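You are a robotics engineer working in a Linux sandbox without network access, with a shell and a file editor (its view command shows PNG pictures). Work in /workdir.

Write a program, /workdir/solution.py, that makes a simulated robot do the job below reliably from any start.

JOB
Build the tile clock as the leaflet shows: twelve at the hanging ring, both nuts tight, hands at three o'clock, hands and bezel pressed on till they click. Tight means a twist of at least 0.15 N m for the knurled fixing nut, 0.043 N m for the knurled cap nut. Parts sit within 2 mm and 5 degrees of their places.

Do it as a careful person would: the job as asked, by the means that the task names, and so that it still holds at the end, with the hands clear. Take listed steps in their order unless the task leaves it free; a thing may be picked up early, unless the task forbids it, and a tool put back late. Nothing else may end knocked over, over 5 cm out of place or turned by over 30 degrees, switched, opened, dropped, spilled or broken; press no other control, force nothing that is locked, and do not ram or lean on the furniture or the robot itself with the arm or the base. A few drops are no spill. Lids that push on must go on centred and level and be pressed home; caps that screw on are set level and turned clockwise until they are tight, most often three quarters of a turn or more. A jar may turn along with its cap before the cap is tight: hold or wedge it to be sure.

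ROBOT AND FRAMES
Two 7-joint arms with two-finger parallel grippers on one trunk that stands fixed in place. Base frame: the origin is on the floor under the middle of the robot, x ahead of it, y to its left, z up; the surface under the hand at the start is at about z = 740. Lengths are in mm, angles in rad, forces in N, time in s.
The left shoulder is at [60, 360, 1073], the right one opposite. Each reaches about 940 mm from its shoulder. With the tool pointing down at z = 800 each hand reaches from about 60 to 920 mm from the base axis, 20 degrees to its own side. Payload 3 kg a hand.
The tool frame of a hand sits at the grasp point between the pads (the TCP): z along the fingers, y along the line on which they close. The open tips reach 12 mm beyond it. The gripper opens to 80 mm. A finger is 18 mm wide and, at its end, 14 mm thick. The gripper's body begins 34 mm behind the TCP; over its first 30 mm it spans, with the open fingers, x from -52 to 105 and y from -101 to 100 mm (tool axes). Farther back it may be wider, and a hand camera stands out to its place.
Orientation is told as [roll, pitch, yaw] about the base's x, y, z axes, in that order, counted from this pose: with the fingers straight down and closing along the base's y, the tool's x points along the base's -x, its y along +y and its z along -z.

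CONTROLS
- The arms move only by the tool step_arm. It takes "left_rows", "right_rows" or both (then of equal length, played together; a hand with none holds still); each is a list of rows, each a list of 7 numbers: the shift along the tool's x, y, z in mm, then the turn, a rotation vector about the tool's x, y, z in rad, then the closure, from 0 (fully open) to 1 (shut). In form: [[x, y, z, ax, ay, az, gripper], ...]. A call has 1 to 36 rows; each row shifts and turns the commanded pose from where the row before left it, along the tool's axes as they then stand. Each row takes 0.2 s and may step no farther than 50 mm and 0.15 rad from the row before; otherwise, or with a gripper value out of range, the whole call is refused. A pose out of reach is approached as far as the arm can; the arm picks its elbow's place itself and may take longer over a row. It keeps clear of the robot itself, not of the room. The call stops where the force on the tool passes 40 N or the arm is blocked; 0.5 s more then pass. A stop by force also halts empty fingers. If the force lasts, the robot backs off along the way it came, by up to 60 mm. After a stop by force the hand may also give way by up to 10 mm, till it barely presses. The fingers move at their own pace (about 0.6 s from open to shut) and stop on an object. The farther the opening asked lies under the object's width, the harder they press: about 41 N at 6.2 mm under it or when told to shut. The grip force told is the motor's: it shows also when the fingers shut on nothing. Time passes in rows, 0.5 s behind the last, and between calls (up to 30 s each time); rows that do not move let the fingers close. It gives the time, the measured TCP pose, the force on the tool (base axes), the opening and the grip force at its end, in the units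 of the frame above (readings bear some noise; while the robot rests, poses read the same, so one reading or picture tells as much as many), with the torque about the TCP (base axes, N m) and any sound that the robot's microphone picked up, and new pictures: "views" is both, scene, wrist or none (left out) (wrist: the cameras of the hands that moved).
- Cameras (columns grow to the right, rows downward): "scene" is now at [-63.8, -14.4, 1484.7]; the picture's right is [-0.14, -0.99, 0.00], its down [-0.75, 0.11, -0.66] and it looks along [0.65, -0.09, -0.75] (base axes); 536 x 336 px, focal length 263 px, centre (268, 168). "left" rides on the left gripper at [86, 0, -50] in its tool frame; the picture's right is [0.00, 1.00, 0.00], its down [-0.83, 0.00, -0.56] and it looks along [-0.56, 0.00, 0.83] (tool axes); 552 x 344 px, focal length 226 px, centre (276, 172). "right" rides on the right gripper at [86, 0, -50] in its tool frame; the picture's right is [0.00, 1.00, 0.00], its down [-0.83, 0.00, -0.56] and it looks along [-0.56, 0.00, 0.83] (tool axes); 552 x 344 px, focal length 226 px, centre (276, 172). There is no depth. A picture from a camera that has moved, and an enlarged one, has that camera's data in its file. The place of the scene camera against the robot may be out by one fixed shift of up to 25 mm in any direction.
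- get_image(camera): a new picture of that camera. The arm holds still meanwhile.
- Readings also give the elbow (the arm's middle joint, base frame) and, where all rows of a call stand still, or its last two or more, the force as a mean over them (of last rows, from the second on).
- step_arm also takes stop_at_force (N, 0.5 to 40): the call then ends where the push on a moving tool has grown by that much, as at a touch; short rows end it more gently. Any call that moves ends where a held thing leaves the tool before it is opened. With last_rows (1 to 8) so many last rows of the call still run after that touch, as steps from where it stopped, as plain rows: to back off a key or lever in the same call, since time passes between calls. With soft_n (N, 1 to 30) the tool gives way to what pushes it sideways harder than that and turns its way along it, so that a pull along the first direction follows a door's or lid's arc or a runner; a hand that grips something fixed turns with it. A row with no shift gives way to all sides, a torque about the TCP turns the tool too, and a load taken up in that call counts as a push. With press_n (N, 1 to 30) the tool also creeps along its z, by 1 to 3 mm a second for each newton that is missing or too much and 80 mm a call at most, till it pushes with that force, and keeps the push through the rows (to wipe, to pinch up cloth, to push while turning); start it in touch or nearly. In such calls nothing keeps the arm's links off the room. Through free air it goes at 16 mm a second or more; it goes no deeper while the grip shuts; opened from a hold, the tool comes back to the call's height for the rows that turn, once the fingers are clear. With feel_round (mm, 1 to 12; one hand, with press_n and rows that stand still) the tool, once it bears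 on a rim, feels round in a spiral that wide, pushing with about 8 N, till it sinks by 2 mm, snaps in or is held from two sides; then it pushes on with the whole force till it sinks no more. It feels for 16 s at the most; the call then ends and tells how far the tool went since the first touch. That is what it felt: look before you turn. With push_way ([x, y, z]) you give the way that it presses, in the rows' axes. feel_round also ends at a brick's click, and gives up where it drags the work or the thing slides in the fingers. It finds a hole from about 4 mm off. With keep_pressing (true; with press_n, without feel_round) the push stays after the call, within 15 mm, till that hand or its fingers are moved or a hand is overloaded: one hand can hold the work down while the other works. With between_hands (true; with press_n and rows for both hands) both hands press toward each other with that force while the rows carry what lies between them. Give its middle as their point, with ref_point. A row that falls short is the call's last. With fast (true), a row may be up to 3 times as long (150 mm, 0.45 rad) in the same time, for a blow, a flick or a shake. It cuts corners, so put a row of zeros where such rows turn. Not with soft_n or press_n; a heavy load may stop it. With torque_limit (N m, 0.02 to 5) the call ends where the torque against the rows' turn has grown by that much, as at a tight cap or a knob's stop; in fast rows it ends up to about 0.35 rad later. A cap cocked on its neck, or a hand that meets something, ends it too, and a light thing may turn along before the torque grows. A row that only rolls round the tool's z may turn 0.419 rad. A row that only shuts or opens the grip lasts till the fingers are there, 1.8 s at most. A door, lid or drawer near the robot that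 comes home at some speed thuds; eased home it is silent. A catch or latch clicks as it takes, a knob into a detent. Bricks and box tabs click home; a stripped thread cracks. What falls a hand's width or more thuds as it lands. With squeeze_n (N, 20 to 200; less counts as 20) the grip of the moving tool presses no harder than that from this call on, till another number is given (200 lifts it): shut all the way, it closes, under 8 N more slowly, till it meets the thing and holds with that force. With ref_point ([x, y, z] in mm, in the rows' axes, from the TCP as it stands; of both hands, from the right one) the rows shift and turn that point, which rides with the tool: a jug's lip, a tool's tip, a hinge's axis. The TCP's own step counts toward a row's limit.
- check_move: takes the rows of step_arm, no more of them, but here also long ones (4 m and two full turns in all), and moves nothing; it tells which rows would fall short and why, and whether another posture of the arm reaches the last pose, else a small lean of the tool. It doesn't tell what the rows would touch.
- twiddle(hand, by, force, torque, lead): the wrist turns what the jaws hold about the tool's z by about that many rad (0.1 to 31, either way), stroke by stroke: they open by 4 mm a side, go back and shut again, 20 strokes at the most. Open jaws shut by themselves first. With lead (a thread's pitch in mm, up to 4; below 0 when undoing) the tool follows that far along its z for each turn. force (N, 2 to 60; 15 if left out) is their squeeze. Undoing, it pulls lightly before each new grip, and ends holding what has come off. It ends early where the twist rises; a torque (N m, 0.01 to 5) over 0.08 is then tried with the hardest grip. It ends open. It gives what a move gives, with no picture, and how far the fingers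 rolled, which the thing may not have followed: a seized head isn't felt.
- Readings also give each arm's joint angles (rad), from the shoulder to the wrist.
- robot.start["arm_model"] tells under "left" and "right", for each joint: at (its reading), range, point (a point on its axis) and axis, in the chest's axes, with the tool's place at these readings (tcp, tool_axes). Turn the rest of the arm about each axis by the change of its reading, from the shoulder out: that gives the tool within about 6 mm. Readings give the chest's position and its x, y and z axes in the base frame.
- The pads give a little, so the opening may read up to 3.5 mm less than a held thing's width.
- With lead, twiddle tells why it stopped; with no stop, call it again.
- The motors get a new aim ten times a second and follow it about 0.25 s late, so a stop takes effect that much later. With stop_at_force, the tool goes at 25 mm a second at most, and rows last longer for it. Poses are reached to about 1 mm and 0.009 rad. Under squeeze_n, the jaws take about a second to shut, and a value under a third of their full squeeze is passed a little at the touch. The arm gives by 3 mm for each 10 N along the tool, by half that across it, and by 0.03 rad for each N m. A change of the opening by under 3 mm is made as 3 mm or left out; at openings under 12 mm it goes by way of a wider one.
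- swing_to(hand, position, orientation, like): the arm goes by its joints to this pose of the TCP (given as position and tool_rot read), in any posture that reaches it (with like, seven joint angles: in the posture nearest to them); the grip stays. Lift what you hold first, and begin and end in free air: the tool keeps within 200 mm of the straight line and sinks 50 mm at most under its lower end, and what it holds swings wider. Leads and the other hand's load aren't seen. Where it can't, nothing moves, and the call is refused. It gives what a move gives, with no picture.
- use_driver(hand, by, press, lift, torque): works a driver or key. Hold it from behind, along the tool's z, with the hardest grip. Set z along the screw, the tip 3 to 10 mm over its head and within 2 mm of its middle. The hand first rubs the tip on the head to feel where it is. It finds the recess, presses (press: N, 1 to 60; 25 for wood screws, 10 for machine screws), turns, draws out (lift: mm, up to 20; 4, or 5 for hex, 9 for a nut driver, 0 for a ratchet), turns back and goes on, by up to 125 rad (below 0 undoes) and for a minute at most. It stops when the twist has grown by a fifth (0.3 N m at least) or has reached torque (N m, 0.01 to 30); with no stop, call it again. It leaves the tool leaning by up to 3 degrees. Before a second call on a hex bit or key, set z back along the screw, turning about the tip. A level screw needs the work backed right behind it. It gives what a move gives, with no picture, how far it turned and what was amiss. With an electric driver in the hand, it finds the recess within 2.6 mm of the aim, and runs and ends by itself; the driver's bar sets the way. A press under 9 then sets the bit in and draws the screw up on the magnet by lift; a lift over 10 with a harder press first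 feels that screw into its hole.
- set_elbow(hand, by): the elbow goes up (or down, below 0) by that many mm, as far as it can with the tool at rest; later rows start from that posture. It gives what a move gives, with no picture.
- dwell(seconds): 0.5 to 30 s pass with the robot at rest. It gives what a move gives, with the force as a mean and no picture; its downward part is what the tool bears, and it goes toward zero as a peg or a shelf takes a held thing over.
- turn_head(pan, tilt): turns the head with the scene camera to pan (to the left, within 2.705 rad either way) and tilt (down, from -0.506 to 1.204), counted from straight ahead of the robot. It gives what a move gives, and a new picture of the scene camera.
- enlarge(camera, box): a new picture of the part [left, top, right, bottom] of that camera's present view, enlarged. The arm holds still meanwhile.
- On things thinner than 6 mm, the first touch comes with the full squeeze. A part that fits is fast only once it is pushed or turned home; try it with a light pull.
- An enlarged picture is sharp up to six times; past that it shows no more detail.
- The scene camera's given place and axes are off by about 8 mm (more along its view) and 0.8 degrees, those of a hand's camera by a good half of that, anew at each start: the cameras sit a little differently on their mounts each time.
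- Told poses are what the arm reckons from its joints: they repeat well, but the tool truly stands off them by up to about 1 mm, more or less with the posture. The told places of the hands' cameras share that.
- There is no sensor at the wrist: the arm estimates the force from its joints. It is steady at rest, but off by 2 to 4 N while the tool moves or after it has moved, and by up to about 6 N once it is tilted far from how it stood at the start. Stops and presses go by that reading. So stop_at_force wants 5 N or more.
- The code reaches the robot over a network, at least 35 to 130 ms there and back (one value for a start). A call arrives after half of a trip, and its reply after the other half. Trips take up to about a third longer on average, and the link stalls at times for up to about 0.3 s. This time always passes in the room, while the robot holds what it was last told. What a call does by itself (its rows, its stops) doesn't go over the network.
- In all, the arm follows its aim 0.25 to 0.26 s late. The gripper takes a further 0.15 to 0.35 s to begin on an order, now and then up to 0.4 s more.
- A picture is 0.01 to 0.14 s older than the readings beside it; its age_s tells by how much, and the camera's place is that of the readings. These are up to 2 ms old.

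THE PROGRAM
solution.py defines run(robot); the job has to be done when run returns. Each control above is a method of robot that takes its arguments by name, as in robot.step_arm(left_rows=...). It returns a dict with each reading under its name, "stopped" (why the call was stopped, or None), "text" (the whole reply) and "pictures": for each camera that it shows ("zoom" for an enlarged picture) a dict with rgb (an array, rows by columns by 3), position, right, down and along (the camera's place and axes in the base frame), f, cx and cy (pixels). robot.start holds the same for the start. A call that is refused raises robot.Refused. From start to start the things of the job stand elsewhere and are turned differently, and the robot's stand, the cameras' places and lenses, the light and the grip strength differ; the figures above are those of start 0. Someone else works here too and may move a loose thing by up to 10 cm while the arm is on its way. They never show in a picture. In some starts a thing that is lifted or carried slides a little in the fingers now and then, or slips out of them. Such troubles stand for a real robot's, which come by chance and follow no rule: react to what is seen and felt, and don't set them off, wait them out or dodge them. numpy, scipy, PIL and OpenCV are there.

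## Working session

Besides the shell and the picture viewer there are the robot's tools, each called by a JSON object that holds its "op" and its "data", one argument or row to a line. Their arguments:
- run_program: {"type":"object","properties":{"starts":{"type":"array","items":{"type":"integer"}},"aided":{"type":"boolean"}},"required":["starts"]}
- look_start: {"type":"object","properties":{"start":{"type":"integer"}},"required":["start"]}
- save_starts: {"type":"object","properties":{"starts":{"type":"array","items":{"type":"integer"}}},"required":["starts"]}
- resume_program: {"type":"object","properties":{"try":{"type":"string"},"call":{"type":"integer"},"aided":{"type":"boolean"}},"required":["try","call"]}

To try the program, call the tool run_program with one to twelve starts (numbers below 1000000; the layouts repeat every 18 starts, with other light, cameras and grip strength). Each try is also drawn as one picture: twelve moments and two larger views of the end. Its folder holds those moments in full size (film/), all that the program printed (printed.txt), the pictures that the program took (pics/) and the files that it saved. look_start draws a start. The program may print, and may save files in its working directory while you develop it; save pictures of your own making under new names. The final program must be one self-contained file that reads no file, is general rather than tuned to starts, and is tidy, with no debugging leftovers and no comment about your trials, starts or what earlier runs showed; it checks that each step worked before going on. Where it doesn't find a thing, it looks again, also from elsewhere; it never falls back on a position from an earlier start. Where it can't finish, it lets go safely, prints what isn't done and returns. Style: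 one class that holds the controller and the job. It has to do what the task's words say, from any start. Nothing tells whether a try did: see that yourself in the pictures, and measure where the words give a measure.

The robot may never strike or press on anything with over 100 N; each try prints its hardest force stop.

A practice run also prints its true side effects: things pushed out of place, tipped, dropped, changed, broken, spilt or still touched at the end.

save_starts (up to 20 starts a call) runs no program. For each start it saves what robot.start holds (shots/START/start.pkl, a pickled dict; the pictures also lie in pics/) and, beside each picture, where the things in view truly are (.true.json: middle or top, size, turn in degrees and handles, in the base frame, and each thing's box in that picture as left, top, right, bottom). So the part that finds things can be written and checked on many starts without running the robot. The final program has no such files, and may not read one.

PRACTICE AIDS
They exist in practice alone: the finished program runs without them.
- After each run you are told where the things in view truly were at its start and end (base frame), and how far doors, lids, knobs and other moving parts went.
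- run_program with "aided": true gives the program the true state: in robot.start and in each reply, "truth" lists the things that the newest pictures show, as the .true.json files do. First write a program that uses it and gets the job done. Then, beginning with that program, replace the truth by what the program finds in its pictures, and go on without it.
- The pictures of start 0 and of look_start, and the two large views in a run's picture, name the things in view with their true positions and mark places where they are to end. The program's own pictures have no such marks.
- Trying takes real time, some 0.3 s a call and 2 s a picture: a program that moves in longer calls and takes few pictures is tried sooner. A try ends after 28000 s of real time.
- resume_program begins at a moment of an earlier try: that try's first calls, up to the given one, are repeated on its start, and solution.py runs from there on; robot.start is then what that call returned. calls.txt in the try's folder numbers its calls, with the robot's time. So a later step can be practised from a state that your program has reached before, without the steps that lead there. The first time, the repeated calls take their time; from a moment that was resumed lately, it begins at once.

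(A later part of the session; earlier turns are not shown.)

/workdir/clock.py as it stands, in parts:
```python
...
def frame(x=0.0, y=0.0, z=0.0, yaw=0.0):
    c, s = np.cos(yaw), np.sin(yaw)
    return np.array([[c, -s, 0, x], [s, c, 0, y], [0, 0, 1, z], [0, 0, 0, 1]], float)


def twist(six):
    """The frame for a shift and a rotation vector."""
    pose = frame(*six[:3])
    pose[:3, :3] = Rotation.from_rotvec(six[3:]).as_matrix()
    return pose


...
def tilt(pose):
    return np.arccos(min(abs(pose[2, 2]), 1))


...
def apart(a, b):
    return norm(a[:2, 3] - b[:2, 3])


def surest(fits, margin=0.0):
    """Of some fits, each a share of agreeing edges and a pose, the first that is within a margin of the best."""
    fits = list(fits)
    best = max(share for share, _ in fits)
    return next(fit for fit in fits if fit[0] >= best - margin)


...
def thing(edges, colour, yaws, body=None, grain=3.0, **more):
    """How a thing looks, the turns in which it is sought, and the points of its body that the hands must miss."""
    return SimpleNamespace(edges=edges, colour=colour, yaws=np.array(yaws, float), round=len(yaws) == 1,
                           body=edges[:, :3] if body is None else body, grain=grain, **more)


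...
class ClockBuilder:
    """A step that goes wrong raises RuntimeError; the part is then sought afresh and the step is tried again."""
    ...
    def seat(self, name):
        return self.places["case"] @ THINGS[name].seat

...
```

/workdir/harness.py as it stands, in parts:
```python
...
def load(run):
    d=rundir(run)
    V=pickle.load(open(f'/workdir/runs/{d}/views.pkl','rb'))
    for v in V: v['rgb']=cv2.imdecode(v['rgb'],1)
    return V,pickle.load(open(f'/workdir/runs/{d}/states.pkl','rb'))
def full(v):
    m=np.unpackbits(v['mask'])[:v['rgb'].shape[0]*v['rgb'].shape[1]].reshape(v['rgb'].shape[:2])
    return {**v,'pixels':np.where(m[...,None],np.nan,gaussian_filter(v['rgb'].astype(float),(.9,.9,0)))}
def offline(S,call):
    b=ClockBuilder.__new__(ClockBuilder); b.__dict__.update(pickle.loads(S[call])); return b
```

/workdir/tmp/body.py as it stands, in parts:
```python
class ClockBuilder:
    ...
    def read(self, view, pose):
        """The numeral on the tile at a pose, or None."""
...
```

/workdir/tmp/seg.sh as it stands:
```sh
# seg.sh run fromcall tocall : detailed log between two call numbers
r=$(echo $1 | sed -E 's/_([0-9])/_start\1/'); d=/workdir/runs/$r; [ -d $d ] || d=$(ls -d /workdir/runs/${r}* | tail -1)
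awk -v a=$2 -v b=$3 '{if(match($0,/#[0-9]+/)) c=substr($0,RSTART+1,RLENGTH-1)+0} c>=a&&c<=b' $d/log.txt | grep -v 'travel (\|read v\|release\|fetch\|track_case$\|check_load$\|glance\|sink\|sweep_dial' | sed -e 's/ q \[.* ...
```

View /workdir/tmp/a.png

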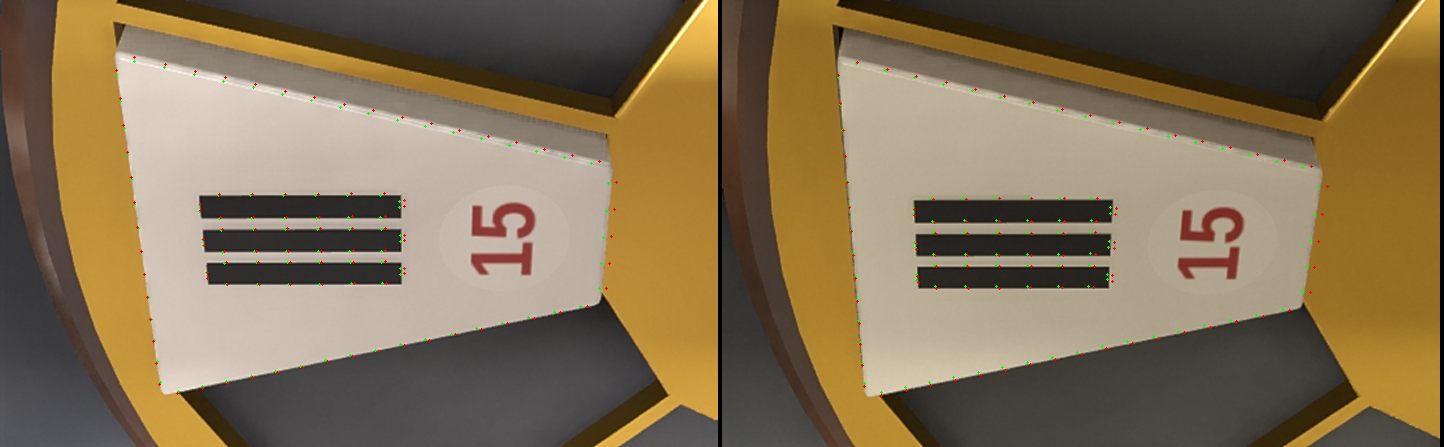

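```bash
cd /workdir; cat > tmp/ms.py <<'E'
# collect measure views: (run, name, view id)
import sys,re,glob; sys.path.insert(0,'/workdir')
from tmp.ov import *
def measures(run):
    L=open(f'/workdir/runs/{run}/log.txt').read(); out=[]
    for m in re.finditer(r'measure ([A-Za-z ]+)\n((?:.*\n)*?)\s*(-> (True|False)|!!)',L):
        ids=re.findall(r'fit \[v(\d+)\]',m.group(2))
        if m.group(4) and ids: out.append((m.group(1),int(ids[-1])))
    return out
if __name__=='__main__':
    D=[]
    for d in sorted(glob.glob('/workdir/runs/04[06]*')):
        run=os.path.basename(d); V,S=load(run)
        for name,i in measures(run):
            v=V[i]; b=offline(S,v['call']); D.append((run,name,{**v,'rgb':cv2.imencode('.png',v['rgb'])[1]},b.places['case']))
    pickle.dump(D,open('/workdir/tmp/measures.pkl','wb')); print(len(D))
E
python3 tmp/ms.py; cat > tmp/t2.py <<'E'
import sys; sys.path.insert(0,'/workdir')
from tmp.ov import *
D=pickle.load(open('tmp/measures.pkl','rb')); b=ClockBuilder.__new__(ClockBuilder); R=[]
for run,name,v,case in D:
    if name not in NUMERALS: continue
    v=full({**v,'rgb':cv2.imdecode(v['rgb'],1)}); part=THINGS[name]; seat=case@part.seat
    sh=thing(np.vstack([TILE_FACE, part.marks]), GREY, part.yaws)
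    s,p=b.fit([v],sh,seat,(1,0.1,0.002,0.03),(2,1,0.6)); o=inv(seat)@p
    f,q=surest([b.fit([v],sh,frame(z=l)@seat,(2,1,0.02,0.05),(3,1.5,0.6)) for l in(0,3)]); o2=inv(seat)@q
    R.append((s,f,apart(o,frame()),o2[2,3],np.degrees(tilt(o2))))
    if s<0.72 or f-s>0.17 or apart(o,frame())>1.3: print(run,name,v['id'],'%.2f'%s,p6(o),'%.2f'%f,p6(o2))
print(len(R),np.percentile(R,[5,50,95],axis=0))
E
python3 tmp/t2.py
```

```text
373
040_start3 III 53 0.12 (-0.5 -2.7 -0.0|-0.0|-0.0 -0.0) 0.14 (-1.3 -2.3 -0.6|0.5|-0.1 0.3)
040_start3 I 86 0.75 (0.7 0.2 0.0|0.1|0.0 -0.0) 1.00 (0.6 -0.6 0.8|0.1|1.1 0.0)
040_start3 II 92 0.80 (0.0 0.3 0.0|0.4|0.0 -0.0) 0.98 (-0.1 -0.3 0.8|0.2|0.3 -0.3)
040_start3 X 126 0.77 (-0.4 0.5 0.0|0.7|-0.0 -0.0) 0.98 (-0.4 0.8 0.4|0.6|-1.0 -0.0)
040_start4 I 72 0.75 (0.4 -0.0 0.0|-0.6|0.0 -0.0) 1.00 (0.3 -0.4 0.4|-0.5|1.1 0.2)
040_start4 II 78 0.80 (0.8 -0.4 0.0|0.3|-0.0 -0.0) 1.00 (0.8 0.1 0.7|0.3|-0.2 -0.1)
040_start4 V 90 0.79 (0.1 -0.5 0.0|0.1|-0.0 -0.0) 1.00 (0.0 -0.1 0.5|0.1|-0.8 -0.2)
040_start4 X 119 0.77 (-0.0 0.6 0.0|-0.6|-0.0 -0.0) 0.98 (-0.0 1.1 0.6|-0.6|-1.0 -0.1)
040_start5 I 73 0.75 (-0.2 -0.1 0.0|0.0|0.0 -0.0) 1.00 (-0.3 -0.5 0.4|0.1|1.2 0.1)
040_start5 X 110 0.77 (0.2 -0.3 0.0|-0.1|-0.0 -0.0) 0.98 (0.2 0.1 0.4|-0.2|-0.9 -0.1)
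040_start6 II 87 0.80 (0.9 0.9 0.0|0.0|0.0 -0.0) 0.89 (0.5 -0.9 2.2|-0.1|-0.1 -0.4)
040_start6 V 105 0.79 (-0.1 -0.8 0.0|0.3|-0.0 -0.0) 1.00 (-0.1 -0.2 0.7|0.3|-0.9 -0.2)
040_start6 X 123 0.77 (0.1 -0.6 0.0|-0.1|-0.0 -0.0) 0.98 (0.1 -0.2 0.4|-0.2|-0.9 0.1)
046_start10 I 106 0.75 (-0.1 0.3 0.0|0.1|0.0 -0.0) 1.00 (-0.1 -0.1 0.4|0.2|1.2 0.1)
046_start10 II 112 0.80 (-0.1 0.1 0.0|-0.1|0.0 -0.0) 0.98 (-0.1 -0.1 0.3|-0.1|0.4 -0.1)
046_start10 V 126 0.79 (0.0 -0.4 0.0|-0.1|-0.0 -0.0) 1.00 (-0.0 0.2 0.8|-0.1|-1.1 -0.1)
046_start10 X 148 0.77 (0.5 -0.2 0.0|-0.1|-0.0 -0.0) 0.98 (0.4 0.1 0.4|-0.2|-1.0 -0.1)
046_start11 XII 45 0.85 (0.9 -1.3 0.0|-0.1|-0.0 -0.0) 0.90 (0.7 -0.1 1.5|-0.1|0.3 -0.1)
046_start11 I 71 0.75 (0.0 0.4 0.0|0.2|0.0 -0.0) 1.00 (-0.1 -0.4 0.9|0.3|1.0 0.0)
046_start11 II 77 0.80 (0.6 1.0 0.0|0.2|0.0 -0.0) 1.00 (0.5 0.3 1.0|0.2|0.3 -0.2)
046_start11 X 118 0.77 (0.4 -0.1 0.0|-0.1|-0.0 -0.0) 0.98 (0.2 0.7 0.9|-0.2|-0.8 -0.0)
046_start11 XI 124 0.81 (-0.3 -0.6 0.0|-0.1|-0.0 -0.0) 0.98 (-0.3 -0.1 0.7|-0.0|-0.3 -0.3)
046_start12 IX 77 0.77 (0.3 -0.9 0.0|-0.1|-0.0 -0.0) 0.98 (-0.7 0.3 1.8|-0.4|-0.4 0.6)
046_start12 IX 87 0.81 (0.3 0.1 0.0|-0.2|-0.0 -0.0) 0.98 (-0.5 1.2 1.6|-0.7|-0.4 0.7)
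046_start12 I 99 0.75 (0.1 0.3 0.0|-0.0|0.0 -0.0) 1.00 (0.0 -0.2 0.6|0.1|1.0 0.1)
046_start12 V 130 0.79 (-0.1 -0.7 0.0|-0.0|-0.0 -0.0) 1.00 (-0.2 0.1 0.9|-0.2|-0.7 -0.1)
046_start12 X 158 0.77 (-0.3 -0.2 0.0|-0.1|-0.0 0.0) 0.98 (-0.3 0.3 0.6|-0.1|-1.0 0.1)
046_start13 IX 83 0.81 (0.5 0.3 0.0|0.5|0.0 -0.0) 0.98 (0.2 -1.2 1.9|0.6|0.2 -0.4)
046_start13 I 93 0.75 (0.2 0.9 0.0|0.2|0.0 -0.0) 1.00 (0.1 0.2 0.8|0.3|1.2 0.1)
046_start13 II 109 0.74 (-0.4 1.1 0.0|0.3|0.0 -0.0) 1.00 (-1.1 -0.4 1.8|0.6|0.6 0.4)
046_start13 V 121 0.79 (0.2 0.4 0.0|0.3|-0.0 -0.0) 0.99 (0.2 1.0 0.7|0.2|-1.0 -0.1)
046_start13 XI 147 0.81 (-0.2 -0.3 0.0|0.2|-0.0 -0.0) 0.98 (-0.1 -0.1 0.3|0.2|-0.7 -0.3)
046_start14 III 56 0.78 (0.3 0.1 0.0|0.7|0.0 0.0) 0.98 (1.1 -1.7 2.3|-0.2|-0.2 -1.2)
046_start14 III 76 0.70 (0.1 0.2 0.0|0.2|0.0 -0.0) 0.88 (1.1 -2.0 2.8|0.1|-0.5 -0.5)
046_start14 I 140 0.75 (0.1 0.3 0.0|-0.2|0.0 -0.0) 1.00 (0.1 -0.1 0.4|-0.1|1.1 0.1)
046_start14 IIII 167 0.80 (-0.4 0.7 0.0|-0.0|0.0 0.0) 1.00 (0.4 0.2 1.1|-0.0|0.1 -0.1)
046_start14 V 173 0.79 (0.7 0.1 0.0|0.1|-0.0 -0.0) 1.00 (0.7 0.5 0.5|-0.0|-1.0 0.0)
046_start14 X 198 0.77 (-0.1 -0.6 0.0|-0.5|-0.0 -0.0) 0.98 (-0.2 0.1 0.8|-0.5|-0.8 -0.1)
046_start16 III 65 0.70 (0.3 0.4 0.0|0.3|0.0 -0.0) 0.89 (1.2 -1.7 2.7|0.1|-0.3 -0.7)
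046_start16 III 75 0.70 (0.3 0.3 0.0|0.3|0.0 -0.0) 0.88 (1.1 -1.8 2.8|0.3|-0.4 -0.4)
046_start16 III 96 0.76 (0.8 -0.2 0.0|1.0|0.0 -0.0) 0.99 (1.5 -1.8 2.2|0.2|-0.2 -1.2)
046_start17 III 64 0.83 (-1.1 0.9 0.0|0.0|0.0 0.0) 0.95 (-0.8 -1.0 2.4|-0.1|-0.4 -0.5)
046_start2 III 59 0.20 (-0.0 0.6 0.0|-2.4|-0.0 0.0) 0.47 (-2.1 -1.4 4.2|-6.9|0.3 0.2)
046_start7 IX 67 0.81 (-0.2 0.2 0.0|0.1|-0.0 -0.0) 0.98 (-1.1 1.2 1.6|-0.4|-0.5 0.8)
046_start7 IIII 90 0.74 (0.0 0.6 0.0|-0.7|0.0 0.0) 1.00 (1.6 -0.3 2.3|-0.7|-0.5 -0.4)
046_start7 V 104 0.79 (-0.2 0.1 0.0|-0.1|-0.0 -0.0) 1.00 (-0.2 0.5 0.5|-0.2|-1.0 -0.1)
046_start7 VII 114 0.78 (-0.1 -0.8 0.0|-0.1|-0.0 0.0) 1.00 (0.3 0.8 2.2|-0.2|0.1 -0.3)
046_start7 X 132 0.77 (0.3 0.3 0.0|0.2|0.0 -0.0) 0.98 (0.3 -0.2 0.6|0.3|0.9 0.0)
046_start8 IX 70 0.81 (-0.2 0.1 0.0|0.2|-0.0 0.0) 0.98 (-0.9 1.1 1.3|-0.3|-0.4 0.8)
046_start8 I 76 0.75 (0.5 0.6 0.0|0.1|0.0 -0.0) 1.00 (0.5 0.2 0.4|0.1|0.9 0.0)
046_start8 V 102 0.79 (-0.5 0.1 0.0|-0.1|-0.0 -0.0) 1.00 (-0.6 0.6 0.6|-0.2|-1.0 0.0)
046_start8 X 123 0.71 (-0.2 -0.0 0.0|-0.4|-0.0 0.0) 0.98 (-0.6 1.7 1.9|-0.6|-0.6 0.1)
046_start8 XI 129 0.76 (0.2 1.0 0.0|0.2|0.0 -0.0) 0.95 (0.0 -0.3 1.6|0.3|0.0 -0.1)
046_start9 VI 78 0.70 (0.1 -0.7 0.0|-0.6|-0.0 0.0) 0.99 (1.9 0.2 2.4|-0.5|0.1 -0.6)
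046_start9 VI 89 0.71 (-0.6 -0.7 0.0|-0.2|-0.0 0.0) 1.00 (1.3 0.3 2.5|-0.2|0.1 -0.6)
046_start9 IX 99 0.76 (0.0 -0.6 0.0|0.2|-0.0 -0.0) 0.98 (-0.9 0.7 1.8|-0.1|-0.4 0.6)
046_start9 I 111 0.75 (-0.2 -0.3 0.0|0.1|0.0 0.0) 1.00 (-0.3 -0.7 0.5|0.3|1.2 0.4)
046_start9 II 117 0.80 (0.5 0.0 0.0|0.1|-0.0 0.0) 1.00 (0.5 0.4 0.6|0.0|-0.7 0.0)
046_start9 V 131 0.79 (0.4 -0.1 0.0|0.0|-0.0 -0.0) 1.00 (0.4 0.6 0.8|-0.0|-1.2 -0.1)
046_start9 VII 143 0.80 (-0.5 -1.1 0.0|0.1|-0.0 0.0) 1.00 (0.5 0.5 2.2|0.3|-0.1 -0.7)
046_start9 X 163 0.77 (0.5 -0.3 0.0|-0.2|-0.0 -0.0) 0.98 (0.5 0.2 0.7|-0.1|-0.7 -0.1)
046_start9 XI 170 0.81 (-0.3 -0.1 0.0|0.5|-0.0 -0.0) 0.98 (-0.3 0.1 0.2|0.5|-0.6 -0.1)
257 [[ 0.75  0.87  0.15 -0.04  0.16]
 [ 0.83  0.95  0.47  1.73  0.51]
 [ 0.92  1.    0.97  2.39  1.05]]
```

```bash
cd /workdir; cat > tmp/t2.py <<'E'
import sys; sys.path.insert(0,'/workdir')
from tmp.ov import *
D=pickle.load(open('tmp/measures.pkl','rb')); b=ClockBuilder.__new__(ClockBuilder); R=[]
rng=np.random.default_rng(0)
for run,name,v,case in D[::5]:
    if name not in NUMERALS: continue
    v=full({**v,'rgb':cv2.imdecode(v['rgb'],1)}); part=THINGS[name]; seat=case@part.seat
    sh=thing(np.vstack([TILE_FACE, part.marks]), GREY, part.yaws); r=[]
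    for six in ([0,1.5,4,0,0,0],[0,-1.5,4,0,0,0],[0,1.2,2,0.12,0,0],[0,-1.2,2,-0.12,0,0],[1.2,0,2,0,-0.08,0],[-1.2,0,2,0,0.08,0]):
        s0=seat@inv(twist(six)); s,p=b.fit([v],sh,s0,(1,0.1,0.002,0.03),(2,1,0.6)); r.append(s*(apart(p,s0)<1.8))
    R.append(r)
print(len(R),np.percentile(R,[50,90,100],axis=0))
E
python3 tmp/t2.py; for a in "10 560 566" "7 703 709" "9 846 852" "8 555 560" "9 712 716" "10 660 664" "12 716 721"; do set -- $a; echo "-- $1"; bash tmp/seg.sh 046_$1 $2 $3 110 | grep -A9 'measure' | grep 'fit\|sits'; done
```

```text
52 [[0.43 0.35 0.41 0.55 0.52 0.62]
 [0.57 0.52 0.7  0.73 0.69 0.73]
 [0.62 0.55 0.75 0.75 0.72 0.76]]
-- 10
fit [v169] shape 0.75 (585.5 -77.3 763.9|-5.3|0.0 0.0)
fit [v170] washer 0.60 (585.8 -77.5 771.5|-5.3|0.1 0.1)
fit [v170] washer 0.58 (585.8 -77.4 771.7|-5.3|0.1 0.1)
fit [v170] washer 0.19 (585.3 -77.3 778.0|-5.3|-0.0 0.0)
fit [v170] washer 0.25 (585.5 -77.4 781.6|-5.3|0.3 0.0)
fit [v170] washer 0.21 (585.4 -77.2 782.3|-5.3|0.0 -0.0)
-- 7
fit [v188] shape 0.59 (606.3 -69.2 764.0|-6.4|-0.0 -0.0)
fit [v189] minute hand 0.67 (606.3 -69.3 790.2|-5.7|-0.0 0.0)
fit [v189] minute hand 0.68 (606.2 -69.3 790.3|-5.6|-0.0 0.1)
fit [v189] minute hand 0.46 (606.2 -69.3 794.9|-5.2|-0.0 -0.5)
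fit [v189] minute hand 0.46 (606.4 -69.2 796.5|-5.3|-0.0 0.8)
fit [v189] minute hand 0.30 (606.3 -69.1 799.2|-6.2|0.0 0.1)
fit [v189] hour hand 0.70 (606.2 -69.3 790.3|-5.8|-0.0 -0.0)
fit [v189] minute hand 0.66 (606.2 -69.3 790.4|-5.6|-0.1 0.1)
fit [v189] hour hand 0.70 (606.1 -69.3 790.4|-5.8|-0.1 0.1)
-- 9
fit [v224] shape 0.84 (694.0 -53.8 762.6|-2.6|0.0 -0.0)
fit [v225] minute hand 0.65 (694.1 -53.7 789.0|-4.0|0.0 0.4)
fit [v225] minute hand 0.65 (694.0 -53.7 789.1|-4.0|0.0 0.4)
fit [v225] minute hand 0.46 (694.1 -53.8 793.3|-4.0|-0.0 0.4)
fit [v225] minute hand 0.40 (693.9 -53.8 795.6|-4.1|-0.0 0.0)
fit [v225] minute hand 0.21 (694.0 -53.9 800.9|-4.0|0.0 -0.0)
fit [v225] hour hand 0.64 (693.7 -53.7 789.2|-4.2|0.1 0.3)
fit [v225] minute hand 0.62 (694.0 -53.7 789.1|-4.1|0.0 0.6)
fit [v225] hour hand 0.66 (693.6 -53.7 789.3|-4.2|0.1 0.3)
-- 8
fit [v153] shape 0.74 (631.7 -59.0 763.2|0.9|-0.0 0.0)
fit [v154] bezel 0.87 (631.5 -60.5 760.7|0.9|1.9 -0.5)
fit [v154] bezel 0.93 (631.4 -62.3 762.2|0.9|1.5 0.1)
fit [v154] bezel 0.91 (631.3 -62.6 762.7|0.9|1.2 0.3)
fit [v154] bezel 0.39 (631.6 -63.4 768.0|0.9|-0.8 -2.7)
fit [v154] bezel 0.26 (632.0 -60.2 770.8|0.9|0.0 0.3)
sits bezel False (-0.4 -3.3 3.0|-0.0|1.5 0.1)
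-- 9
fit [v194] shape 0.80 (693.6 -55.2 762.7|-2.9|-0.0 -0.0)
fit [v195] bezel 0.73 (692.6 -56.8 759.4|-2.9|1.4 -1.2)
fit [v195] bezel 0.94 (692.0 -59.8 761.7|-2.9|1.3 -0.1)
fit [v195] bezel 0.40 (694.7 -55.4 763.1|-2.9|-1.8 0.8)
fit [v195] bezel 0.35 (695.4 -55.3 768.3|-2.9|0.5 -0.2)
fit [v195] bezel 0.35 (694.6 -55.7 769.7|-2.9|-0.1 0.1)
sits bezel False (-1.4 -4.7 3.0|0.0|1.3 -0.1)
-- 10
fit [v188] shape 0.64 (584.8 -79.0 764.0|-5.0|0.0 -0.0)
fit [v189] bezel 0.94 (584.7 -81.4 762.0|-5.0|1.8 0.2)
fit [v189] bezel 0.92 (584.4 -81.4 762.4|-5.0|1.6 0.3)
fit [v189] bezel 0.89 (584.3 -81.4 762.6|-5.0|1.6 0.4)
fit [v189] bezel 0.44 (584.5 -81.5 769.5|-5.0|2.2 -1.0)
fit [v189] bezel 0.31 (584.1 -80.0 771.0|-5.0|0.8 -0.2)
sits bezel False (0.1 -2.5 2.0|-0.0|1.8 0.2)
-- 12
fit [v198] shape 0.85 (686.1 -2.8 762.9|1.5|-0.0 -0.0)
fit [v199] bezel 0.84 (686.2 -4.4 760.5|1.5|0.9 -0.0)
fit [v199] bezel 0.93 (686.1 -5.6 761.7|1.5|0.6 0.5)
fit [v199] bezel 0.92 (686.0 -5.6 761.8|1.5|0.5 0.5)
fit [v199] bezel 0.44 (686.8 -5.8 767.0|1.5|1.5 -0.9)
fit [v199] bezel 0.33 (685.5 -5.4 769.0|1.5|0.3 -0.3)
sits bezel False (-0.1 -2.8 2.8|-0.0|0.6 0.5)
```

```bash
cd /workdir && wc -l clock.py && sed -n 1,420p clock.py
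```

```text
1200 clock.py
"""Builds the tile clock with two arms, guided by the hand cameras. Lengths in mm, angles in rad.

Every thing has a frame: a part's lies in the middle of its underside, the case's on the dial at the
spindle with x toward the hanging ring. Things are found by fitting their known edges to pictures.
"""
from itertools import product
from types import SimpleNamespace

import cv2
import numpy as np
from numpy.linalg import inv, norm
from scipy.ndimage import gaussian_filter, map_coordinates, maximum_filter
from scipy.optimize import least_squares
from scipy.spatial import cKDTree
from scipy.spatial.transform import Rotation

HANDS = ("left", "right")
SIDE = {"left": 1.0, "right": -1.0}
OTHER = {"left": "right", "right": "left"}
FINGERS_DOWN = np.diag([-1.0, 1.0, -1.0, 1.0])
FINGERTIP = 12.0
CAMERA_MOUNT = np.array([[0, -0.8268, -0.5625, 86], [1, 0, 0, 0], [0, -0.5625, 0.8268, -50], [0, 0, 0, 1]])
GREY, BRASS, WARMTH = np.array([[[0.33, 0.34, 0.33]], [[0.6, 0.4, 0]], [[1, 0, -1]]])
COLOUR = np.eye(3)

HOUR = np.pi / 6
DIAL_HEIGHT = 24.0
SPINDLE_HEIGHT = 37.0
THREAD_HEIGHT = 20.0
TILE_HEIGHT = 9.93
NUMERALS = ("XII", "I", "II", "III", "IIII", "V", "VI", "VII", "VIII", "IX", "X", "XI")
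STEPS = ("XII", "III", "VI", "IX", "I", "II", "IIII", "V", "VII", "VIII", "X", "XI",
         "disc", "washer", "fixing nut", "bezel", "hour hand", "minute hand", "cap nut")
# For each letter: the width of its cell, and each stroke's place at the top, place at the foot and width.
LETTERS = {"I": (4.4, [(0, 0, 2.5)]),
           "V": (11.0, [(-3.6, 0, 2.5), (3.8, 0, 1.4)]),
           "X": (11.0, [(-3.6, 3.6, 2.5), (3.8, -3.8, 1.4)])}


# -------------------------------------------------------------------- frames

def frame(x=0.0, y=0.0, z=0.0, yaw=0.0):
    c, s = np.cos(yaw), np.sin(yaw)
    return np.array([[c, -s, 0, x], [s, c, 0, y], [0, 0, 1, z], [0, 0, 0, 1]], float)


def twist(six):
    """The frame for a shift and a rotation vector."""
    pose = frame(*six[:3])
    pose[:3, :3] = Rotation.from_rotvec(six[3:]).as_matrix()
    return pose


def untwist(pose):
    return np.r_[pose[:3, 3], Rotation.from_matrix(pose[:3, :3]).as_rotvec()]


def carry(pose, points):
    return np.asarray(points, float) @ pose[:3, :3].T + pose[:3, 3]


def wrap(angle):
    return (angle + np.pi) % (2 * np.pi) - np.pi


def heading(pose):
    return np.arctan2(-pose[0, 1], pose[1, 1])


def turns(count):
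    return np.arange(count) * 2 * np.pi / count


def upright(x, y, z, yaw=0.0, lean=0.0):
    """A tool pose; a positive lean points the fingers away from the camera's side."""
    return frame(x, y, z, yaw) @ FINGERS_DOWN @ twist([0, 0, 0, 0, -lean, 0])


def at_height(pose, z):
    return frame(z=z - pose[2, 3]) @ pose


def level(pose):
    return frame(*pose[:3, 3], heading(pose))


def tilt(pose):
    return np.arccos(min(abs(pose[2, 2]), 1))


def resting(pose):
    """A measured pose, made level unless the thing clearly lies aslant."""
    return level(pose) if tilt(pose) < 0.05 else pose


def apart(a, b):
    return norm(a[:2, 3] - b[:2, 3])


def surest(fits, margin=0.0):
    """Of some fits, each a share of agreeing edges and a pose, the first that is within a margin of the best."""
    fits = list(fits)
    best = max(share for share, _ in fits)
    return next(fit for fit in fits if fit[0] >= best - margin)


def grid(xs, ys, zs):
    return np.array(list(product(xs, ys, zs)), float)


# -------------------------------------------------------------------- shapes

def line_edges(a, b, z, spacing, drop=0.0):
    """Edges are rows of point, normal toward the darker side, tangent and depth of the wall below."""
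    a, b = np.asarray(a, float), np.asarray(b, float)
    length = norm(b - a)
    dx, dy = (b - a) / length
    inset = min(2 / length, 0.35)
    along = np.linspace(inset, 1 - inset, max(2, int(length / spacing)))
    return np.array([[*(a + t * (b - a)), z, dy, -dx, 0, dx, dy, 0, drop] for t in along])


def polygon_edges(corners, z, spacing, drop=0.0):
    """An anticlockwise polygon is bright inside, a clockwise one dark."""
    return np.vstack([line_edges(a, b, z, spacing, drop) for a, b in zip(corners, np.roll(corners, -1, 0))])


def circle_edges(radius, z, drop=0.0, count=48, sign=1):
    c, s, o = np.cos(turns(count)), np.sin(turns(count)), np.zeros(count)
    return np.c_[radius * c, radius * s, o + z, sign * c, sign * s, o, -s, c, o, o + drop]


def moved(pose, edges):
    turn = pose[:3, :3].T
    return np.c_[carry(pose, edges[:, :3]), edges[:, 3:6] @ turn, edges[:, 6:9] @ turn, edges[:, 9]]


def wedge(inner, outer, gap):
    """Corners of one hour's sector between two distances from the spindle, a gap short of its borders."""
    near, far = np.array([inner, outer]) * np.tan(HOUR / 2) - gap / np.cos(HOUR / 2)
    return np.array([[inner, -near], [outer, -far], [outer, far], [inner, near]]) - [65, 0]


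def strokes(numeral):
    """The raised strokes of a numeral as clockwise polygons."""
    left = sum(LETTERS[letter][0] for letter in numeral) / 2
    for letter in numeral:
        cell, bars = LETTERS[letter]
        for top, foot, width in bars:
            top, foot, half = left - cell / 2 - top, left - cell / 2 - foot, width / 2
            yield np.array([[-3, foot + half], [18, top + half], [18, top - half], [-3, foot - half]], np.float32)
        left -= cell


def inked(numeral, points):
    return np.any([[cv2.pointPolygonTest(stroke, point, True) > -0.1 for point in points[:, :2].tolist()]
                   for stroke in strokes(numeral)], axis=0)


def numeral_edges(numeral):
    edges = np.vstack([polygon_edges(stroke, TILE_HEIGHT, 3.5, -0.55) for stroke in strokes(numeral)])
    return edges[~inked(numeral, edges[:, :2] - 1.2 * edges[:, 3:5])]


def pointer_edges(bore, *half_outline):
    """The edges of a clock hand from the radius of its bore and one side of its blade, tail first."""
    side = np.array(half_outline, float)
    blade = polygon_edges(np.vstack([side * [1, -1], side[-2::-1]]), 1.5, 2.5, 1.5)
    hub = circle_edges(7.5, 5, 5)
    return [blade[np.abs(blade[:, 0]) > 12], hub[np.abs(hub[:, 1]) > 3], circle_edges(bore, 5, 0, 20, -1)]


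def thing(edges, colour, yaws, body=None, grain=3.0, **more):
    """How a thing looks, the turns in which it is sought, and the points of its body that the hands must miss."""
    return SimpleNamespace(edges=edges, colour=colour, yaws=np.array(yaws, float), round=len(yaws) == 1,
                           body=edges[:, :3] if body is None else body, grain=grain, **more)


def tile(hour):
    numeral = numeral_edges(NUMERALS[hour])
    return thing(np.vstack([TILE_FACE, polygon_edges(TILE, TILE_HEIGHT, 3, TILE_HEIGHT), numeral]), GREY, turns(36),
                 np.vstack([TILE_FACE[:, :3], grid((-12, 0, 12), (-5, 5), (TILE_HEIGHT,))]), marks=numeral,
                 handle=(3, 0, TILE_HEIGHT), ink=inked(NUMERALS[hour], FACE_POINTS), rise=10,
                 seat=frame(yaw=-hour * HOUR) @ frame(65, 0, -4), entry=4, catch=0, drop=1.7, width=50,
                 grips=[upright(0, 0, FINGERTIP + 5, yaw) for yaw in (-np.pi / 2, np.pi / 2)])


def spindle_part(edges, rest, seat, catch, width, tips, hour=None, **more):
    """A part that rests on the board and goes over the spindle, where it catches some way above its seat.

    tips is the fingertips' height over its underside.
    """
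    top = THREAD_HEIGHT if seat < THREAD_HEIGHT else SPINDLE_HEIGHT
    return thing(np.vstack(edges), COLOUR, [0] if hour is None else turns(90), grain=1.2, rest=frame(*rest),
                 seat=frame(z=seat, yaw=-(hour or 0) * HOUR), entry=top - seat, catch=catch,
                 drop=catch + 1.7 if catch else 6, width=width, rise=16,
                 grips=[upright(0, 0, FINGERTIP + tips, yaw) for yaw in turns(12 if hour is None else 2)], **more)


def tint(radius, z, least, most):
    """A circle on a part's top, and the range of its colour from blue (-1) to brass (1)."""
    return SimpleNamespace(points=circle_edges(radius, z)[:, :3], least=least, most=most)


TILE = wedge(40.15, 89.83, 1.75)
TILE_FACE = polygon_edges(TILE, TILE_HEIGHT, 3)
FACE_POINTS = grid(np.arange(-2, 17, 0.5), np.arange(-13, 13.1, 0.5), (TILE_HEIGHT + 0.3,))
POCKET = moved(frame(65), polygon_edges(wedge(39.2, 90.6, 1.0)[::-1], 0, 5))
POCKET[POCKET[:, 0] < 39.3, 2] = -0.3
RIM = circle_edges(99.35, 0.2, 0, 96)
RING = moved(frame(124.35, 0, -12.9), np.vstack([circle_edges(13.65, 0, 0, 24)[np.r_[:9, 16:24]],
                                                 circle_edges(8.6, 0, 0, 16, -1)]))
BEZEL_PIECES = [carry(frame(yaw=yaw), grid((84, 105), (-10, 10), (-3, 18))) for yaw in turns(36)]
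SLOPE = np.array([[1, 0, 0.55, -8], [0, 1, 0, 0], [0, 0, 1, 0], [0, 0, 0, 1]])
THINGS = {
    "tile": thing(TILE_FACE, GREY, turns(36)),
    **{numeral: tile(hour) for hour, numeral in enumerate(NUMERALS)},
    "disc": spindle_part([circle_edges(29, 2.3, 2.3, 72), circle_edges(5.4, 8, 0, 16, -1)],
                         (7.4, 62.1, 16), 0, 0, 24, 3.2, tint=tint(20, 2.3, -1, 0)),
    "washer": spindle_part([circle_edges(11, 3), circle_edges(5.4, 3, 0, 24, -1)],
                           (0, 0, 17), 8, 0, 22, -0.5, tint=tint(8.2, 3, -0.13, 0.17)),
    "fixing nut": spindle_part([circle_edges(11.7, 7), circle_edges(5, 7, 0, 24, -1)],
                               (48, 0.2, 14), 11, 9, 24, 1.0, tint=tint(8.5, 7, 0.1, 1),
                               thread=SimpleNamespace(pitch=1.5, squeeze=20, torque=0.15, last_squeeze=40)),
    "hour hand": spindle_part(pointer_edges(2.9, (-16.7, 4.3), (-7.5, 2.6), (8, 2.3), (39.6, 1.7), (39.7, 4.8), (44.7, 6.5),
                                            (50.4, 2.3), (58.4, 0)), (83.6, 76.4, 18), 20, 1, 15, 0.7, hour=3, top=5),
    "minute hand": spindle_part(pointer_edges(2, (-16.9, 3.5), (-7.5, 2.2), (8, 1.9), (70.1, 1.2), (70.2, 3), (73.3, 4),
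                                              (77.7, 1.5), (83, 0)), (103.9, 38.5, 18), 25, 1, 15, 0.7, hour=0, top=5),
    "cap nut": spindle_part([circle_edges(7, 9, 9)], (94, 0.4, 13.5), 30, 4.3, 14, 2.5, tint=tint(4, 11, 0.1, 1),
                            thread=SimpleNamespace(pitch=0.7, squeeze=15, torque=0.06, last_squeeze=28)),
    "bezel": thing(np.vstack([circle_edges(85.9, 10.7, 0, 144, -1), circle_edges(101.7, 14.7, 0, 72)]), WARMTH, [0],
                   np.vstack([circle_edges(r, 14, 0, 72)[:, :3] for r in (87, 104)]),
                   seat=frame(z=-4), entry=12, catch=1.2, drop=8.5, width=18, rise=14, top=17,
                   grips=[frame(yaw=place) @ upright(95, 0, FINGERTIP + 4.5, yaw)
                          for place in turns(18) for yaw in (-np.pi / 2, np.pi / 2)]),
    "case": thing(RIM, BRASS, [0],
                  np.vstack([circle_edges(107, -4, 0, 96), RING, *[circle_edges(r, 0, 0, r // 2) for r in range(20, 101, 16)],
                             *[circle_edges(r, z, 0, 8) for r, z in ((5, 8), (5, 16), (3, 25), (2, SPINDLE_HEIGHT))]])[:, :3],
                  handle=(0, 0, 31)),
    "board": thing(polygon_edges([(-27.5, -21.3), (195, -21.3), (195, 101.8), (-27.5, 101.8)], 10, 5),
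                   np.array([[1.0, 0, 0]]), np.linspace(-1.4, 1.4, 57), handle=(58, 36, 10)),
    "leaflet": thing(line_edges((0, 216), (0, -216), 0, 8), GREY, np.linspace(-0.4, 0.4, 21),
                     carry(SLOPE, grid((0,), np.arange(-232, 233, 16), np.arange(0, 270, 16))),
                     zone=(frame(850, -50), (170, 150))),
    "wall": thing(line_edges((0, 200), (0, -200), 0, 8), GREY, np.linspace(-0.4, 0.4, 21),
                  grid((-5,), np.arange(-400, 401, 25), np.arange(20, 400, 40)), 6,
                  zone=(frame(600, 560, 0, np.pi / 2), (170, 0))),
}
ON_BOARD = [name for name in STEPS if hasattr(THINGS[name], "rest")]
POINTERS = ("hour hand", "minute hand")
PEGS = [carry(THINGS[name].rest, circle_edges(7, 0, 0, 8)[:, :3]) for name in ON_BOARD] + [
    carry(THINGS[name].rest, grid((x,), (-9, 0, 9), (0,))) for name, x in zip(POINTERS, (39, 57))]
THINGS["board"].body = np.vstack([THINGS["board"].body, *PEGS])

# Heights of the tool over the table: for carrying and close looks, and for looking over the whole table.
HOVER, OVERVIEW = 100.0, 340.0
PARKED = {"left": upright(420, 340, 1080), "right": upright(420, -500, 1080)}
STATIONS = (("left", 660, 230), ("left", 400, 230), ("right", 660, -280), ("right", 400, -280),
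            ("right", 520, -480), ("right", 560, -60), ("left", 300, 60), ("left", 540, 300))
# Views of the dial for calibrating a camera: turn, lean, and how far the camera stands back and above.
CALIBRATION = ((0, 0, 130, 200), (-1.9, 0, 120, 180), (1.2, 0, 120, 180),
               (1.2, 0.5, 180, 160), (0, -0.3, 60, 170), (0, 0, 110, 125))


class ClockBuilder:
    """A step that goes wrong raises RuntimeError; the part is then sought afresh and the step is tried again."""

    def __init__(self, robot):
        self.robot = robot
        self.now = robot.start
        self.lens = {hand: robot.start["pictures"][hand] for hand in HANDS}
        self.mount = {hand: CAMERA_MOUNT for hand in HANDS}
        self.closure = {hand: 0.0 for hand in HANDS}
        self.hand = "left"
        self.heights = {hand: 740.0 for hand in HANDS}
        self.surveyed = False
        self.snapped = False  # whether the part in work has been heard to snap home
        self.places = {}  # where each loose thing was last seen
        self.fitted = {}  # the parts that are in the clock, in the case's frame
        self.load = None  # the name of the part in the working hand
        self.held = None  # that part's pose in the tool's frame
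        self.balked = []  # tool poses at which the part in work could not be gripped

    # ---------------------------------------------------------------- the arms

    def act(self, control, **args):
        reply = getattr(self.robot, control)(**args)
        if "left_position" in reply:
            self.now = reply
        self.snapped |= any(word in str(reply.get("heard")) for word in ("snap", "click"))
        return reply

    def tool(self):
        pose = frame(*self.now[self.hand + "_position"])
        pose[:3, :3] = Rotation.from_euler("xyz", self.now[self.hand + "_tool_rot"]).as_matrix()
        return pose @ FINGERS_DOWN

    @property
    def table(self):
        """The table's height as the working arm reckons it."""
        return self.heights[self.hand]

    def opening(self):
        return self.now[self.hand + "_gripper_width"]

    @staticmethod
    def shoulder(hand):
        return np.array([60.0, 360.0 * SIDE[hand], 1073.0])

    def bearing(self, hand, pose):
        dx, dy = pose[:2, 3] - self.shoulder(hand)[:2]
        return np.arctan2(dy, dx)

    def wrist_turn(self, hand, pose):
        """How far the last joint stands from the middle of its range."""
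        return wrap(heading(pose) - self.bearing(hand, pose) + SIDE[hand] * np.pi / 4)

    def reach(self, hand, pose):
        """How much farther the arm could stretch; the wrist joint sits on a circle behind the tool."""
        axis = pose[:3, 2]
        way = self.shoulder(hand) - pose[:3, 3] + 220 * axis
        along = way @ axis
        return 706 - np.hypot(along, norm(way - along * axis) - 88)

    def everything(self):
        return {**self.places, **{name: self.places["case"] @ pose for name, pose in self.fitted.items()}}

    def obstacles(self, without=(), above=0.0):
        points = np.vstack([[[0, 0, 3000]]] + [carry(pose, THINGS[name].body)
                                               for name, pose in self.everything().items() if name not in without])
        return points[points[:, 2] > above]

    @staticmethod
    def clearance(pose, opening, obstacles, load=None):
        """The least distance of some points from the hand, taken as a few boxes, and from a load's points."""
        half = opening / 2
        boxes = np.array([[(-9, half, -10), (9, half + 14, FINGERTIP)], [(-11, half, -22), (11, half + 28, -10)],
                          [(-14, half, -34), (14, half + 60, -22)], [(-52, 0, -108), (30, 103, -34)],
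                          [(30, 0, -100), (112, 20, -40)], [(-80, 0, -260), (80, 80, -108)]])
        points = carry(inv(pose), obstacles)
        mirrored = np.c_[points[:, 0], np.abs(points[:, 1]), points[:, 2]]
        gaps = [np.maximum(low - mirrored, mirrored - high) for low, high in boxes]
        if load is not None:
            gaps.append(np.maximum(load.min(0) - points, points - load.max(0)))
        return norm(np.maximum(gaps, 0), axis=2).min()

    def strain(self, hand, pose, opening, obstacles):
        """Small for a comfortable pose; infinite for one out of reach or too close to something."""
        reach, wrist = self.reach(hand, pose), 2.75 - abs(self.wrist_turn(hand, pose))
        if reach <= 0 or wrist <= 0 or apart(pose, PARKED[OTHER[hand]]) < 240:
            return np.inf
        room = self.clearance(pose, opening, obstacles) - 1.5
        if room <= 0:
            return np.inf
        balked = sum(apart(pose, other) < 8 and abs(np.sin(heading(pose) - heading(other))) < 0.6 for other in self.balked)
        return 30 / (reach + 5) + max(reach - 320, 0) / 40 + 0.5 / (wrist + 0.1) + 5 / (room + 1) + 4 * balked

    def between(self, start, goal, step):
        """Poses from start to goal that turn the way round which the wrist allows."""
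        ends = []
        for pose in (start, goal):
            yaw = self.wrist_turn(self.hand, pose) + self.bearing(self.hand, pose) - SIDE[self.hand] * np.pi / 4
            ends.append(np.r_[pose[:3, 3], yaw, untwist(inv(upright(0, 0, 0, yaw)) @ pose)[3:]])
        change = ends[1] - ends[0]
        count = int(max(norm(change[:3]) / step, norm(change[3:]) / 0.13)) + 1
        return [upright(*p[:4]) @ twist(np.r_[0, 0, 0, p[4:]]) for p in np.linspace(*ends, count + 1)[1:]]

    def play(self, steps, **options):
        rows = [[*map(float, step), self.closure[self.hand]] for step in steps]
        return self.act("step_arm", **{self.hand + "_rows": rows}, **options)["stopped"]

    def stay(self, count, **options):
        return self.play(np.zeros((count, 6)), **options)

    def move(self, *goals, step=45.0, **options):
        """Goes through the goals in straight lines; tells why it was stopped, if it was."""
        poses = [self.tool()]
        for goal in goals:
            poses += self.between(poses[-1], goal, step)
        for first in range(1, len(poses), 36):
            way = [self.tool()] + poses[first:first + 36]
            stopped = self.play([untwist(inv(a) @ b) for a, b in zip(way, way[1:])], **options)
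            if stopped:
                return stopped
        return None

    def go(self, *goals, **options):
        stopped = self.move(*goals, **options)
        if stopped or norm(self.tool()[:3, 3] - goals[-1][:3, 3]) > 20:
            raise RuntimeError(stopped or "the arm fell short")

    def off_table(self, pose):
        """A tool pose, raised if need be to where the fingertips just clear the table."""
        return at_height(pose, max(pose[2, 3], self.table + FINGERTIP + 0.8))

    def lower(self, goal):
        """Goes on gently until it is at the goal or touches something; tells how far short it ended."""
        self.move(self.off_table(goal), step=5, stop_at_force=7)
        return self.tool()[2, 3] - goal[2, 3]

    def sink(self, depth):
        """Goes straight down by as much, past light touches, until the load bears."""
        goal = frame(z=-depth) @ self.tool()
        for _ in range(3):
            before = self.tool()[2, 3]
            if self.lower(at_height(self.tool(), goal[2, 3])) < 2.5 or before - self.tool()[2, 3] < 0.6:
                return

    def rise(self):
        pose = self.tool()
        if pose[2, 3] < self.table + HOVER - 5:
            self.go(at_height(pose, self.table + HOVER), step=15)

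    def settle(self, goal, point=(0, 0, 0)):
        """Nudges the tool until a point that rides with it stands where it would with the tool at the goal."""
        for tolerance in (0.35, 0.4, 0.5, 0.6, 0.7):
            error = carry(goal, point) - carry(self.tool(), point)
            off = np.abs(error) > tolerance * np.array([1, 1, 1.6])
            if not off.any():
                return
```

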